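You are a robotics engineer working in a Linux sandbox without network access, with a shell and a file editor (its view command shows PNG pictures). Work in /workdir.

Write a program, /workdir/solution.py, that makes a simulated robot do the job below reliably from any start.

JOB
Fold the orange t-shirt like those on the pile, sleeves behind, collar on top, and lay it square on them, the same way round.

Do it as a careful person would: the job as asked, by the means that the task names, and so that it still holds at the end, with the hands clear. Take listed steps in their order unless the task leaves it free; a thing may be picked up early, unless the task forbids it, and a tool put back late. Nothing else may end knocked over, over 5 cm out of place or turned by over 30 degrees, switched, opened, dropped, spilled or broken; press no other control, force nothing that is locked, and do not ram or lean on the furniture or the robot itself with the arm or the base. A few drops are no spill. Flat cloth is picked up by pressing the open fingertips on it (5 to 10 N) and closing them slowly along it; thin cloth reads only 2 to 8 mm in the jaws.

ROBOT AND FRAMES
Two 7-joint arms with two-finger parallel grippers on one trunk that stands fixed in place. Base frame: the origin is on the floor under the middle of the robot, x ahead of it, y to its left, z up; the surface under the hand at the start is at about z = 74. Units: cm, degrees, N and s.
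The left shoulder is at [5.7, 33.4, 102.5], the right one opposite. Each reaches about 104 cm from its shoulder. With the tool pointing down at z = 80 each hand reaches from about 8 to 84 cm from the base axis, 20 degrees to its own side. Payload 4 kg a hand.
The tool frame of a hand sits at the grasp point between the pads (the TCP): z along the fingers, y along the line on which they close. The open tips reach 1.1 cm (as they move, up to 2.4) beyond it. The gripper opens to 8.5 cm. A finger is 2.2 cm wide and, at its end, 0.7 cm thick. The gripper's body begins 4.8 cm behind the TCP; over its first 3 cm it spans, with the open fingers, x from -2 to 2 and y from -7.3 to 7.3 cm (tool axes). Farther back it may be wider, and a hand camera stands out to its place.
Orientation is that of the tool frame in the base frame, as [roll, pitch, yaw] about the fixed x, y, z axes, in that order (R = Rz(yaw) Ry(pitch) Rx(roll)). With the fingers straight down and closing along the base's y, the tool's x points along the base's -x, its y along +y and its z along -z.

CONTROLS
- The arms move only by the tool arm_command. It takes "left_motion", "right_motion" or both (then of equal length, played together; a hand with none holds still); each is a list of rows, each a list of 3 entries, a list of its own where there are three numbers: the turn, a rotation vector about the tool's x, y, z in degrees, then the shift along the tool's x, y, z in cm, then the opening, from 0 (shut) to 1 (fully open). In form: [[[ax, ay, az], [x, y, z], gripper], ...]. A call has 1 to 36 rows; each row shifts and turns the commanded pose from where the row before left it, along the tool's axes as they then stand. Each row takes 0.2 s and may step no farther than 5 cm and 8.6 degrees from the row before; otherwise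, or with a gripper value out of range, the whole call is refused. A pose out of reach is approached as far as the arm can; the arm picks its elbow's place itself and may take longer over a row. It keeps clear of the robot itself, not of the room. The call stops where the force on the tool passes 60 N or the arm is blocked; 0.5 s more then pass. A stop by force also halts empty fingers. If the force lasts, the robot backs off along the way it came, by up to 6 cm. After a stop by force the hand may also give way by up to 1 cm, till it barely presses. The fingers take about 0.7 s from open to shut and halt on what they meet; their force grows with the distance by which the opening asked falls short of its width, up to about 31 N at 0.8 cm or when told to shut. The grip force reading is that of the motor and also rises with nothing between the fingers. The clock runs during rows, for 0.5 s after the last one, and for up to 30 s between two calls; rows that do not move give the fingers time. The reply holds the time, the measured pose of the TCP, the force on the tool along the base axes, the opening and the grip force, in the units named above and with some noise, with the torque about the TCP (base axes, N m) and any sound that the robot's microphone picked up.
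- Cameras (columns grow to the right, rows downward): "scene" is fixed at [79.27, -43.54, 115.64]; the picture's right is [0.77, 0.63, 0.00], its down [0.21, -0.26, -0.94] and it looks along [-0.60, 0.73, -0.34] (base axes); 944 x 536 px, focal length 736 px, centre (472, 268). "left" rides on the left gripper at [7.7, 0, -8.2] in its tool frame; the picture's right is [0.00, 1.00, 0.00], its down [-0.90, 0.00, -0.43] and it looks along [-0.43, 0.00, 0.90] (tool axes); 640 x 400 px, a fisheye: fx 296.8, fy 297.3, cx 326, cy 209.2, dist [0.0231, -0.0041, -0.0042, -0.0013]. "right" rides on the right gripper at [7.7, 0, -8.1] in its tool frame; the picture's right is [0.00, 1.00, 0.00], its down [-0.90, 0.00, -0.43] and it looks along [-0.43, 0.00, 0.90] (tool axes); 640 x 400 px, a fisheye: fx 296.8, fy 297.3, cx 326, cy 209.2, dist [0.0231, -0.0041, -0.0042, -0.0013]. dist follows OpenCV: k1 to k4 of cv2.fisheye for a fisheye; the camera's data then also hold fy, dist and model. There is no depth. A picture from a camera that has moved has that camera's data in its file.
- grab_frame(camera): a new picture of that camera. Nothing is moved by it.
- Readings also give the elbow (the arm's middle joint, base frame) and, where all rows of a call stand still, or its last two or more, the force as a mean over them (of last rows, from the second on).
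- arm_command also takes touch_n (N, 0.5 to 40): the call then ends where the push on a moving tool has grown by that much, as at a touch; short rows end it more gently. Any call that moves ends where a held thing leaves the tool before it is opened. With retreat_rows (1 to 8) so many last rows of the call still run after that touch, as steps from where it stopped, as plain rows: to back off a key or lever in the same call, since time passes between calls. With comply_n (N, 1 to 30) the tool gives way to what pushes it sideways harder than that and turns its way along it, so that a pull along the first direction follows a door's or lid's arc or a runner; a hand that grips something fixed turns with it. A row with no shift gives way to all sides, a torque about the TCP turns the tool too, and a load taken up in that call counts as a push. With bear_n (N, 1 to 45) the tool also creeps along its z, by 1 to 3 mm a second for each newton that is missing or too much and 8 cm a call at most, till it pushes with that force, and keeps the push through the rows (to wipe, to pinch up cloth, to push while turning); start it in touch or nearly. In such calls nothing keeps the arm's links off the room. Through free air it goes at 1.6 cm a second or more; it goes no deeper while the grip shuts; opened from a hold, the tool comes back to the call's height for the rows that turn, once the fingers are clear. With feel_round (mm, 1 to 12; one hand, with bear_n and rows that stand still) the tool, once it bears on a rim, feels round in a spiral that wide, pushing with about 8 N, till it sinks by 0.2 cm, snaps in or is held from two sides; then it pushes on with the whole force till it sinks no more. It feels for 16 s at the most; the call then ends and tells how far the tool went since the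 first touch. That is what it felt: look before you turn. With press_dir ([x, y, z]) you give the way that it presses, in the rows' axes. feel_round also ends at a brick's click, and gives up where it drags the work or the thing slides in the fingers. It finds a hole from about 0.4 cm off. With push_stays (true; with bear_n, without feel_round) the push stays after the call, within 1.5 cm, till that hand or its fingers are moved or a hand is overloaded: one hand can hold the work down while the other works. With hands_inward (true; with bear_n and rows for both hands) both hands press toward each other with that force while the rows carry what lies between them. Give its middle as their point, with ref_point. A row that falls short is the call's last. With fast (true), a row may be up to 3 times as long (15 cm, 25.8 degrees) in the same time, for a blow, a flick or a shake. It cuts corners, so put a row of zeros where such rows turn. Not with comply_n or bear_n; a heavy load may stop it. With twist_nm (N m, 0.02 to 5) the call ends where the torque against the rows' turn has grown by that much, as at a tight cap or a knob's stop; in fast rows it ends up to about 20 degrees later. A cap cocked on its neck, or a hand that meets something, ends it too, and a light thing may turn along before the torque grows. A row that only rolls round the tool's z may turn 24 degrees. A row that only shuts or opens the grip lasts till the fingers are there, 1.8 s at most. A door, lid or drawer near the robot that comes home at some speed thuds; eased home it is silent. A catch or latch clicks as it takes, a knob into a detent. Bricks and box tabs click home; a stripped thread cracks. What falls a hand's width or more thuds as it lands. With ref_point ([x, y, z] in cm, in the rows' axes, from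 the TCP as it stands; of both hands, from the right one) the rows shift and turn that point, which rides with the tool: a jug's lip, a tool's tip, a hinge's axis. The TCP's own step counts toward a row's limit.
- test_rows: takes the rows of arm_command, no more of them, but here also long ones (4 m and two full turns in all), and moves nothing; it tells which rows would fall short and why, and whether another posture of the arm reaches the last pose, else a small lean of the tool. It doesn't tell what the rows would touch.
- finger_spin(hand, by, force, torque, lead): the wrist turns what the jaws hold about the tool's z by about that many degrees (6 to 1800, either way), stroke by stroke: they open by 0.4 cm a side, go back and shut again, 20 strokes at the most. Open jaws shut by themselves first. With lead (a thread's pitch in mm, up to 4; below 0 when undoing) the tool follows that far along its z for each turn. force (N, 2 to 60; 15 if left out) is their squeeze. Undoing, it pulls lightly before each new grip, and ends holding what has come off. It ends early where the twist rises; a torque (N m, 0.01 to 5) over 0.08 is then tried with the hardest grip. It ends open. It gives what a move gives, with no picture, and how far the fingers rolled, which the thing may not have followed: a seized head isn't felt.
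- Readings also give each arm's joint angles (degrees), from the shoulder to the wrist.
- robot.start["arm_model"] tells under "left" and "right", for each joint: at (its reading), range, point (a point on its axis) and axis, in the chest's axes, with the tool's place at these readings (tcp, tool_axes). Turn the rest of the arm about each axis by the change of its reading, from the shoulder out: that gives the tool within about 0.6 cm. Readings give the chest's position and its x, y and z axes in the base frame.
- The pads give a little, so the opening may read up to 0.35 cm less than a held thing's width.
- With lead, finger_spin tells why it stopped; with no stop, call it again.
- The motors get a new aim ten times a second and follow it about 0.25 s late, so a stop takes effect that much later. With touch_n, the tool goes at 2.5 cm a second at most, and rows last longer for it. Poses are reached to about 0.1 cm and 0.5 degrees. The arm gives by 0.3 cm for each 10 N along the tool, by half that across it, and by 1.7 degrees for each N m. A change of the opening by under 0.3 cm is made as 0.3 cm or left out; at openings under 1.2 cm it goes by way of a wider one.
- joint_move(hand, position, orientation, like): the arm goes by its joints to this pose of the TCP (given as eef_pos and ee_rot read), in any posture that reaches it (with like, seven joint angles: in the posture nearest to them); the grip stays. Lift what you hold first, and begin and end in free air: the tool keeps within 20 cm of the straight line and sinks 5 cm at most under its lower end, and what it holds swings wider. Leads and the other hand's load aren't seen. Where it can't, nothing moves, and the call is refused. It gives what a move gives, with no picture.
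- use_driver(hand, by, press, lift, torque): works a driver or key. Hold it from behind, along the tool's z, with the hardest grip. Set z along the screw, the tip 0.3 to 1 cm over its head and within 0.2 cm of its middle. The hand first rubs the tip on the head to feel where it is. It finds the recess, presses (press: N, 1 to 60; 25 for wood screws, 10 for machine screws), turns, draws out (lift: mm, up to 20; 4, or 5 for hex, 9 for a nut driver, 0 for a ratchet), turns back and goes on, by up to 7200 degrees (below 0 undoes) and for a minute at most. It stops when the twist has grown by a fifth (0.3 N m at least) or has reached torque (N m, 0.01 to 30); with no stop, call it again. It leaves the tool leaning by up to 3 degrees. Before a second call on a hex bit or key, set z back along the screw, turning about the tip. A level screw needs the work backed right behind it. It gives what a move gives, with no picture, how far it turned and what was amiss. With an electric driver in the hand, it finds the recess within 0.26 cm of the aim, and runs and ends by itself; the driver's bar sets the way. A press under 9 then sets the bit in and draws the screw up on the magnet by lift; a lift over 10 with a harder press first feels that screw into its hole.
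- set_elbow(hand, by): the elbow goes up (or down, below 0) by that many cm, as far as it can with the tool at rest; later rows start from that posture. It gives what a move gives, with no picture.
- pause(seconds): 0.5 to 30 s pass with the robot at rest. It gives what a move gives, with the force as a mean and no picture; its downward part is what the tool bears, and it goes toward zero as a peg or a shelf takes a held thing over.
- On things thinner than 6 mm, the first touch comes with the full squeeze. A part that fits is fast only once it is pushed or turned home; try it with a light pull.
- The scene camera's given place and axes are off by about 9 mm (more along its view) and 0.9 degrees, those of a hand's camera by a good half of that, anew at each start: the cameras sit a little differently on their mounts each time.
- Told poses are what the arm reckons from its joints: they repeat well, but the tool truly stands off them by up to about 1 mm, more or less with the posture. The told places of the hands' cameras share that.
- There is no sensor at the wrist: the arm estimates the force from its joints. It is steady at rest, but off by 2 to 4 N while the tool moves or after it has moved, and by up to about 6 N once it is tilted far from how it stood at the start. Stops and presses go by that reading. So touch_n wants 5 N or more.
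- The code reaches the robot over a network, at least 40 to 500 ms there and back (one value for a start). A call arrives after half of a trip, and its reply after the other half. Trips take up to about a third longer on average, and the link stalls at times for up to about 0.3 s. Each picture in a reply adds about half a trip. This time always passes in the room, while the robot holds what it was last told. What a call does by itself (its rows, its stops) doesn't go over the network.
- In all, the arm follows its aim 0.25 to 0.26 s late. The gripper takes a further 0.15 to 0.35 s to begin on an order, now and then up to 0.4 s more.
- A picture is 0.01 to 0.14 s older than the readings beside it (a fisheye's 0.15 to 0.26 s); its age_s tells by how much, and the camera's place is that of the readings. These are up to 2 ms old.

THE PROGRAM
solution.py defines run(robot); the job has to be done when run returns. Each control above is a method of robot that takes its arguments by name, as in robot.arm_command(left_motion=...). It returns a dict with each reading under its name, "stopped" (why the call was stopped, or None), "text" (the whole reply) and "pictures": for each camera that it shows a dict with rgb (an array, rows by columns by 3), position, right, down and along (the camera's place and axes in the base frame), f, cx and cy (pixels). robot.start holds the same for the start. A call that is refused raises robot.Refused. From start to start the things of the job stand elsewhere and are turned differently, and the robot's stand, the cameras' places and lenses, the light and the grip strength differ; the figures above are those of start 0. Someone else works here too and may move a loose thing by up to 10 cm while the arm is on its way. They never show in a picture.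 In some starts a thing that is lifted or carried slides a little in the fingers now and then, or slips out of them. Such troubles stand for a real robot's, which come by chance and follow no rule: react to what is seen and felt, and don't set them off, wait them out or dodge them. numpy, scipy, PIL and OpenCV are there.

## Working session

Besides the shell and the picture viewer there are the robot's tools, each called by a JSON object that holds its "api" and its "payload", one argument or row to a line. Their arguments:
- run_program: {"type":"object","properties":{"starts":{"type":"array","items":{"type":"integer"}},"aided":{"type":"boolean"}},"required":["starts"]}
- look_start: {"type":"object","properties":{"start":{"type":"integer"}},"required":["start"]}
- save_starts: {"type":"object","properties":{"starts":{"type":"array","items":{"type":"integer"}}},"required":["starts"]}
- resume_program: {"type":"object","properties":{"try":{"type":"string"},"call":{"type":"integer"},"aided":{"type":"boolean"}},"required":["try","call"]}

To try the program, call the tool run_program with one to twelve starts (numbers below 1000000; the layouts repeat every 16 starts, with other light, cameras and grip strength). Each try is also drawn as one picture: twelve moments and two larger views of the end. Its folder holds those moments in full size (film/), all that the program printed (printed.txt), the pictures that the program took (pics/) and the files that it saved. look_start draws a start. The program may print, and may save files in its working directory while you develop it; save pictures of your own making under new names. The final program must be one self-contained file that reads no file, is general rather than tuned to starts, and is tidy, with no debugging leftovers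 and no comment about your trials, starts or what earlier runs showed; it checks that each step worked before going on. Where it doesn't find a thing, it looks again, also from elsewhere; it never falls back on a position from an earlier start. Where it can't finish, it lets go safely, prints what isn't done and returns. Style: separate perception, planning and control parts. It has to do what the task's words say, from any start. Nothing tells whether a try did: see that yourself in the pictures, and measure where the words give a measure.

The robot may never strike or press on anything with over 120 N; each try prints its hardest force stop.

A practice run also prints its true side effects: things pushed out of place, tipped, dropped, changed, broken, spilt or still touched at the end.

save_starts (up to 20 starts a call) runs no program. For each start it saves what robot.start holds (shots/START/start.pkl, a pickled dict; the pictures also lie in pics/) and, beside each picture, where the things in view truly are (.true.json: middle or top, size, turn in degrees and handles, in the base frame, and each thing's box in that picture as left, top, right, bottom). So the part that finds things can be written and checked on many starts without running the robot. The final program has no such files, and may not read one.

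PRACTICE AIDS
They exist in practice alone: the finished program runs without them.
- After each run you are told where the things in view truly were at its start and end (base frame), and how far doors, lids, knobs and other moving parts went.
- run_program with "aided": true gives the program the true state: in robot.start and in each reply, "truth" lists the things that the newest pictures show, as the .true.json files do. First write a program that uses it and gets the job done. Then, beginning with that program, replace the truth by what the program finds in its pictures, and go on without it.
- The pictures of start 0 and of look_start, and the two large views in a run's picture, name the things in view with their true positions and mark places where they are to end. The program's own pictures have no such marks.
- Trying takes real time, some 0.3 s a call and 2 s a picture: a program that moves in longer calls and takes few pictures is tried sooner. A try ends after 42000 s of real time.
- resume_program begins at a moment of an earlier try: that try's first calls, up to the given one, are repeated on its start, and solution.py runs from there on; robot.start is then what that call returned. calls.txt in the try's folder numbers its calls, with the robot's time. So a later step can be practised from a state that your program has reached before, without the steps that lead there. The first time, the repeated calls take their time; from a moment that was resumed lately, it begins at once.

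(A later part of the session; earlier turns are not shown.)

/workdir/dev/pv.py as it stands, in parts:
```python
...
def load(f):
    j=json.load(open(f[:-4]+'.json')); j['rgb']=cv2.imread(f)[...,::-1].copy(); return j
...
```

View /tmp/d.png

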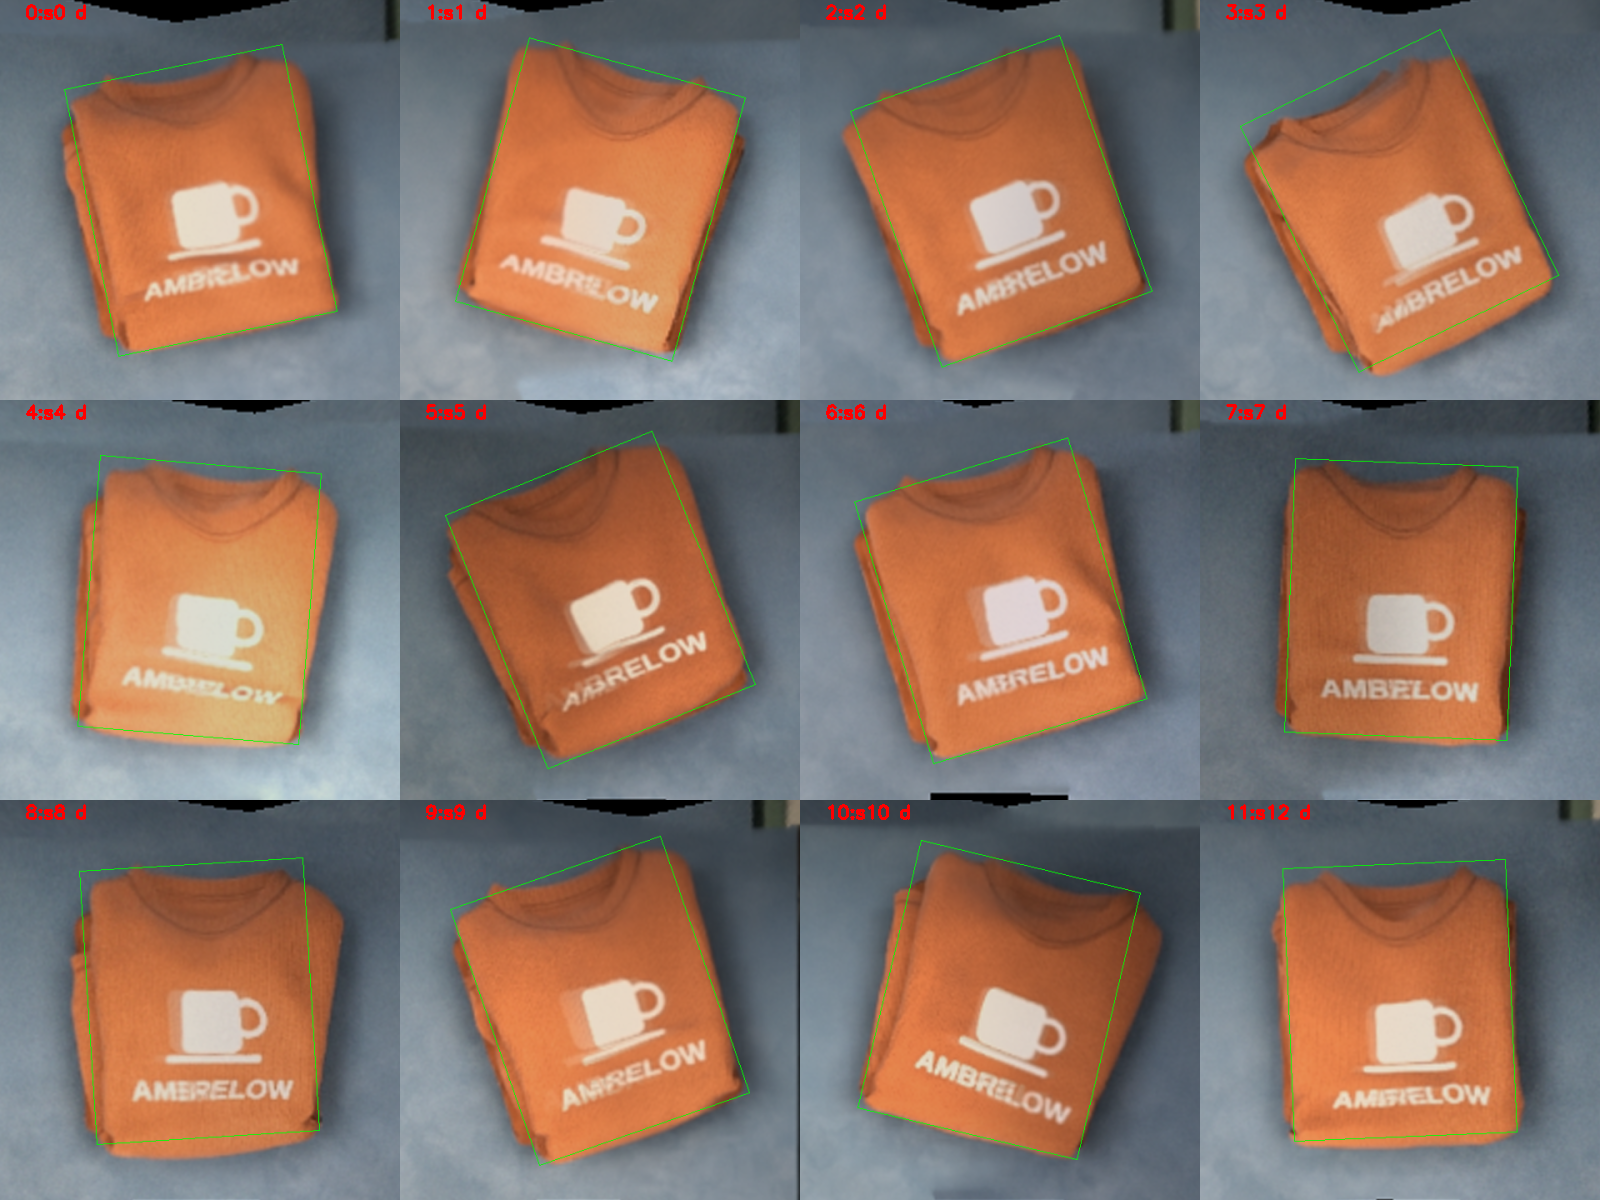

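View /tmp/b.png

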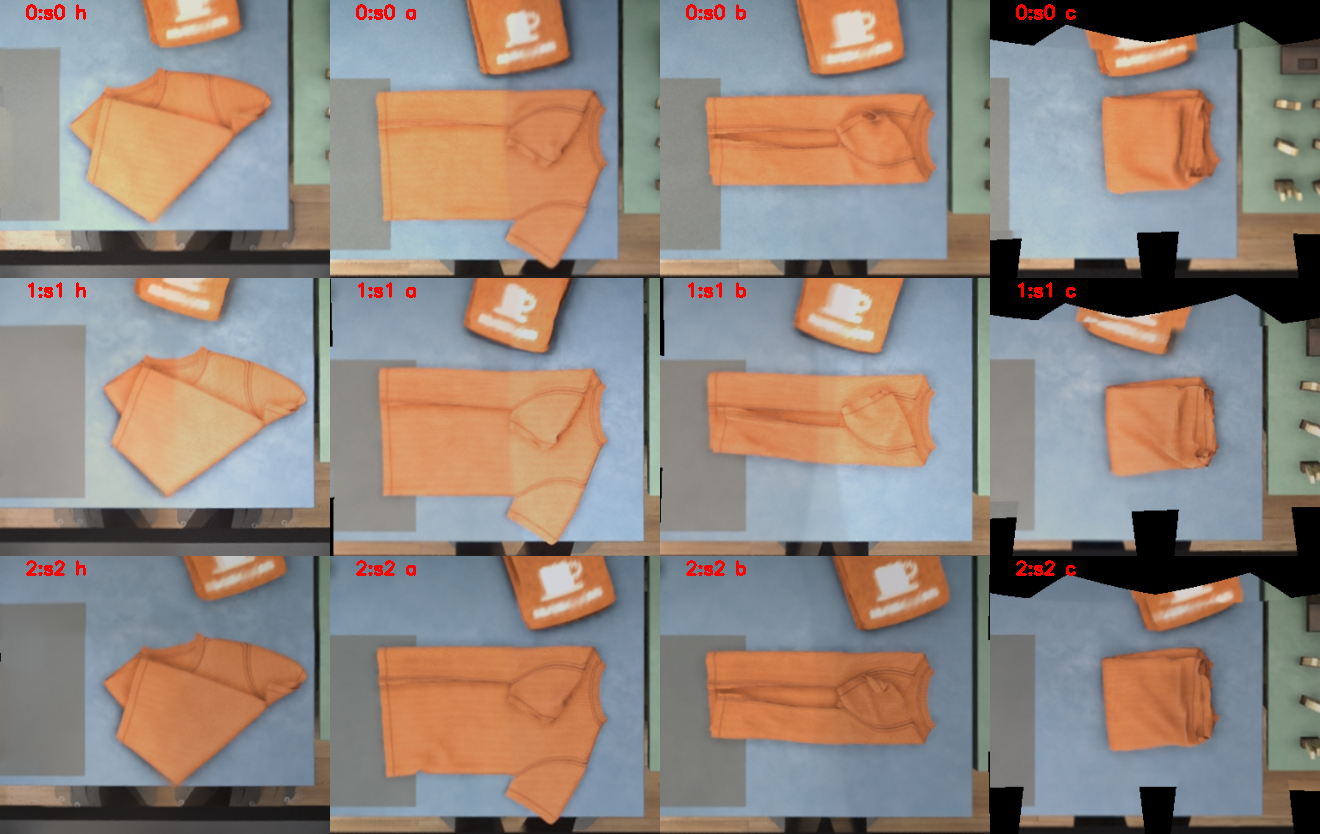

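```bash
cd /workdir && cat > /tmp/reg.py <<'E'
import glob,re,ast,numpy as np
e=ast.literal_eval
def hd(a): return np.array([np.cos(np.radians(a)),np.sin(np.radians(a))])
def loc(o,a,p): d=np.array(p[:2])-o; h=hd(a); return np.array([d@[h[1],-h[0]],d@h])
R=[]
for run in ('022','023','024'):
  for d in sorted(glob.glob(f'runs/{run}_*'),key=lambda d:int(re.search(r'start(\d+)',d).group(1))):
    t=open(d+'/log.txt').read()
    F=re.findall(r'\w flat (\[.*?\]) len,rough (\[.*?\]) sides (\[.*?\]) hem \[(.*?)\]',t)
    P=re.findall(r'\w parcel (\[.*?\]).*\n\w call \d+ TRUTH (\[.*\]\]) neck (\[.*?\])',t); r=re.search(r'RESULT pile err (\[.*?\]) centre (\[.*?\]) neck (\[.*?\]) corners (\[.*?\]\]) own (\[.*\]\]) top ([\d.]+)',t)
    if not(P and r): continue
    p,own,neck=map(e,P[-1]); s=e(F[-1][0]); sd=e(F[-1][2]); o=np.array(p[:2])
    n=loc(o,p[2],neck); h=np.mean([loc(o,p[2],c) for c in own[:2]],0)
    N=e(r.group(3)); H=np.mean([c[0] for c in e(r.group(5))[:2]]); err=e(r.group(1)); C=np.array(e(r.group(4)))
    R.append([p[2]+180-s[2],n[0],h[0],(sd[0]+sd[1])/2,err[0],err[2],N[0],H,C[:2,0].mean(),C[2:,0].mean()])
    print(d[5:],np.round(R[-1],1).tolist(),r.group(4).replace(' ',''))
R=np.array(R); print('P neck_in_box hem_in_box stripmid perr pang | N H foot top'); print(R.mean(0).round(2),R.std(0).round(2)); print(np.corrcoef(R.T)[6:].round(2))
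E
python3 /tmp/reg.py
```

```text
022_start4 [6.7, -0.9, 0.4, -0.1, -0.1, 0.3, 1.0, -0.6, 9.2, -8.1] [[7.9,-11.1],[10.4,8.3],[-7.9,10.0],[-8.3,-11.2]]
022_start5 [1.4, -0.5, -0.0, 0.4, -0.2, 0.1, -0.0, -0.8, -0.1, 0.5] [[-9.1,-10.3],[8.8,-11.0],[10.0,8.4],[-8.9,9.1]]
022_start6 [8.0, -1.0, 0.2, -0.7, -0.2, 0.7, -0.6, 0.4, 0.0, 0.4] [[-7.5,-10.5],[7.6,-10.6],[9.3,8.0],[-8.6,9.2]]
022_start7 [4.2, 0.5, -0.4, 0.3, -0.1, 0.8, 0.2, 0.0, 8.7, -8.4] [[8.1,-11.7],[9.3,8.7],[-8.7,8.8],[-8.2,-10.7]]
022_start8 [1.0, -0.7, -0.5, -0.2, -0.2, 0.4, -0.3, 0.1, 0.3, -0.2] [[-7.8,-11.7],[8.3,-10.9],[8.8,9.4],[-9.2,8.2]]
022_start9 [-0.1, -0.4, -1.1, 0.1, -0.2, 0.2, -1.3, -0.0, 0.2, -0.8] [[-8.7,-11.4],[9.1,-11.0],[7.8,8.2],[-9.3,7.5]]
022_start10 [10.2, -0.2, 0.3, 0.7, -0.1, 0.6, 0.1, -1.0, 8.5, -9.4] [[7.9,-10.5],[9.1,9.4],[-11.1,7.0],[-7.6,-10.4]]
022_start11 [5.8, 0.1, 0.2, 0.1, -0.3, 1.0, 0.3, 0.8, 0.2, 1.0] [[-8.1,-10.4],[8.6,-10.8],[9.4,9.4],[-7.5,10.4]]
022_start12 [7.0, -0.0, 0.2, 0.2, -0.1, 0.5, -0.4, -0.8, 0.7, -1.0] [[-8.0,-10.8],[9.3,-10.6],[8.7,8.6],[-10.6,6.6]]
022_start13 [1.5, -0.3, -0.1, 0.7, -0.3, 1.5, 0.3, -0.5, 0.1, 0.2] [[-8.9,-10.4],[9.2,-10.9],[10.2,7.5],[-9.7,7.7]]
022_start14 [8.6, -0.2, 1.2, 0.1, -0.2, -0.2, 1.0, 0.1, 7.2, -8.1] [[7.7,-11.2],[6.6,10.5],[-8.0,9.6],[-8.2,-10.6]]
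023_start0 [5.8, 0.1, 0.3, 0.7, -0.2, 0.5, -0.5, -1.1, 0.2, 0.1] [[-8.2,-10.4],[8.7,-10.2],[8.7,9.9],[-8.5,10.1]]
023_start1 [2.8, 0.5, -0.2, 0.2, -0.1, 0.4, -0.4, 0.4, 8.7, -9.0] [[8.3,-10.4],[9.1,8.0],[-9.4,9.9],[-8.7,-10.1]]
023_start2 [6.3, 0.3, -0.0, -0.1, -0.0, 0.4, -0.4, 0.4, 0.1, -0.3] [[-7.9,-10.1],[8.2,-9.9],[8.6,10.4],[-9.2,9.5]]
023_start3 [4.2, -0.1, 0.2, 0.2, -0.0, 0.7, -0.1, -0.1, -0.2, 0.5] [[-8.8,-9.7],[8.4,-9.7],[9.8,8.8],[-8.9,8.6]]
023_start5 [5.4, 0.8, 1.2, 0.3, -0.2, 0.3, -0.3, -0.1, -0.1, 1.2] [[-8.9,-9.7],[8.7,-9.9],[9.9,9.3],[-7.4,9.8]]
023_start6 [9.5, -1.0, 0.8, -0.1, -0.2, 0.8, 1.6, -0.5, 0.0, 1.3] [[-8.1,-10.7],[8.1,-10.7],[10.2,8.7],[-7.6,10.6]]
023_start9 [4.8, -0.7, 0.8, 0.3, -0.1, 0.2, 0.2, -0.6, -0.0, 0.5] [[-8.7,-10.3],[8.6,-10.4],[8.9,9.0],[-7.9,9.6]]
023_start10 [5.9, 0.1, 0.5, -0.4, -0.1, 0.7, 0.2, 1.5, 8.9, -8.7] [[8.5,-9.3],[9.3,10.7],[-8.8,10.3],[-8.6,-9.5]]
023_start11 [9.9, -0.2, 0.3, -0.5, -0.2, 0.8, 0.9, 2.1, -0.2, 0.9] [[-8.2,-10.3],[7.7,-10.2],[9.9,9.7],[-8.1,10.6]]
023_start13 [5.3, 0.1, 0.2, 0.2, -0.2, 0.4, 0.2, -0.4, 0.2, 0.8] [[-8.4,-10.7],[8.8,-10.5],[10.0,9.3],[-8.5,9.8]]
023_start14 [4.0, 0.5, -0.6, -0.1, -0.2, -0.1, 0.5, 1.3, 8.6, -8.6] [[7.6,-10.2],[9.6,9.3],[-8.6,10.1],[-8.6,-10.0]]
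023_start15 [6.9, 0.1, -0.6, -0.0, -0.1, 0.5, 0.2, 0.8, 8.8, -8.5] [[9.2,-9.7],[8.3,10.5],[-8.8,10.5],[-8.2,-10.3]]
024_start0 [3.8, -0.4, -0.6, 0.3, -0.1, 0.6, 0.2, 0.5, 0.2, 0.2] [[-8.3,-10.7],[8.8,-11.0],[9.3,9.4],[-8.8,9.7]]
024_start1 [7.4, 0.3, -0.2, -0.7, -0.2, 0.4, -0.7, -0.6, 8.2, -9.0] [[8.2,-10.4],[8.3,10.1],[-9.7,9.4],[-8.2,-10.5]]
024_start2 [6.0, -0.2, 0.3, -0.1, -0.0, 0.8, -0.3, 0.0, -0.1, -0.8] [[-8.2,-10.9],[8.0,-10.2],[8.7,10.3],[-10.3,9.4]]
024_start3 [5.9, -0.2, -0.1, -0.2, -0.1, 0.7, 0.3, -0.8, 0.1, -0.0] [[-7.9,-11.8],[8.1,-11.3],[9.3,8.5],[-9.4,7.5]]
024_start4 [7.2, -0.0, 0.0, -0.2, 0.2, -1.7, 1.5, 0.9, 9.1, -8.0] [[8.0,-10.7],[10.2,9.1],[-7.6,10.3],[-8.3,-10.2]]
024_start5 [4.9, 0.2, -0.4, 0.2, -0.2, 0.2, -0.8, -0.7, 0.0, -0.1] [[-8.3,-10.4],[8.4,-9.3],[9.3,10.0],[-9.5,9.7]]
024_start6 [12.0, -0.1, 0.1, -0.3, -0.2, 0.9, 1.0, -0.1, -0.1, 1.0] [[-8.6,-10.3],[8.4,-10.7],[10.0,8.5],[-8.0,10.3]]
024_start7 [5.3, 0.7, -0.6, -0.2, -0.2, 0.8, -1.0, 1.1, 8.1, -8.5] [[8.1,-11.2],[8.1,9.8],[-8.9,9.8],[-8.1,-10.9]]
024_start8 [5.7, -0.6, 0.3, -0.2, -0.3, 0.6, 1.1, 0.1, 9.1, -8.1] [[8.2,-10.9],[10.0,9.2],[-8.0,10.6],[-8.2,-11.3]]
024_start9 [1.8, -0.4, 0.2, 0.0, -0.1, 0.2, 0.5, 0.6, -0.1, 0.5] [[-8.1,-11.1],[7.9,-10.8],[9.5,9.3],[-8.6,10.0]]
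024_start10 [11.0, -0.6, 0.4, -0.8, -0.1, 0.6, 2.2, 0.8, 9.6, -8.2] [[8.5,-11.0],[10.8,9.1],[-7.6,10.1],[-8.8,-10.1]]
024_start12 [8.2, 0.2, 0.4, -0.1, -0.1, 0.4, -0.3, -1.2, 0.1, -0.6] [[-8.8,-11.1],[9.1,-10.4],[7.8,9.3],[-8.9,9.1]]
P neck_in_box hem_in_box stripmid perr pang | N H foot top
[ 5.84 -0.12  0.09 -0.01 -0.14  0.46  0.17  0.06  3.27 -3.01] [2.82 0.46 0.49 0.35 0.1  0.49 0.75 0.78 4.17 4.26]
[[ 0.49 -0.4   0.41 -0.27  0.13 -0.15  1.    0.25  0.3  -0.2 ]
 [ 0.04  0.17 -0.19 -0.47  0.09 -0.08  0.25  1.    0.31 -0.28]
 [ 0.21  0.21 -0.08 -0.23  0.18 -0.27  0.3   0.31  1.   -0.99]
 [-0.18 -0.25  0.12  0.2  -0.19  0.26 -0.2  -0.28 -0.99  1.  ]]
```

```bash
cd /workdir && python3 - <<'E'
import json,numpy as np
for n in (0,1,2):
  for t in json.load(open(f'shots/{n}/pics/000_scene.true.json'))['things']:
    if 'shirt' in t['name'] and (n==0 or 'folded' in t['name']): print({k:v for k,v in t.items() if k!='box'})
E
cat runs/024_start10/printed.txt | head -30; grep -n "WIDER" runs/02[234]_start5/solution.py | head -20
```

```text
{'name': 'orange t-shirt', 'centre': [39.6, 1.7, 74.9], 'corners': [[25.2, 2.6, 76.3], [48.5, -20.6, 74.2], [55.0, 1.1, 74.2], [43.7, 18.6, 75.0]], 'top_z': 77.5, 'own_corners': [[42.4, 3.5, 74.8], [49.3, 11.9, 75.5], [49.6, -20.0, 74.1], [49.1, 9.2, 74.8]], 'lies_open': 0.46, 'neck': [51.7, 5.7, 74.2]}
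{'name': 'folded orange t-shirt', 'centre': [70.8, -4.6, 77.1], 'size': [18.9, 22.9, 2.1], 'yaw': -79.0, 'tilt': 0, 'foot_top_z': [76.1, 78.2]}
{'name': 'folded orange t-shirt', 'centre': [71.8, -3.4, 75.0], 'size': [18.9, 22.9, 2.1], 'yaw': -81.0, 'tilt': 0, 'foot_top_z': [73.8, 76.2]}
{'name': 'folded orange t-shirt', 'centre': [72.0, -5.2, 77.1], 'size': [18.9, 22.9, 2.1], 'yaw': -106.0, 'tilt': 0, 'foot_top_z': [76.1, 78.2]}
{'name': 'folded orange t-shirt', 'centre': [73.0, -5.2, 75.0], 'size': [18.9, 22.9, 2.1], 'yaw': -109.0, 'tilt': 0, 'foot_top_z': [73.8, 76.2]}
{'name': 'folded orange t-shirt', 'centre': [71.8, -11.9, 77.1], 'size': [18.9, 22.9, 2.1], 'yaw': -71.0, 'tilt': 0, 'foot_top_z': [76.1, 78.2]}
{'name': 'folded orange t-shirt', 'centre': [72.6, -11.0, 75.0], 'size': [18.9, 22.9, 2.1], 'yaw': -73.0, 'tilt': 0, 'foot_top_z': [73.8, 76.2]}
runs/022_start5/solution.py:771:WIDER = 0.4
runs/022_start5/solution.py:1004:        place, width = planner.workplace(self.table, self.pile), self.pile.width + WIDER
runs/023_start5/solution.py:779:WIDER = 0.7
runs/023_start5/solution.py:1012:        place, width = planner.workplace(self.table, self.pile), self.pile.width + WIDER
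runs/024_start5/solution.py:779:WIDER = 0.7
runs/024_start5/solution.py:1014:        place, width = planner.workplace(self.table, self.pile), self.pile.width + WIDER
```

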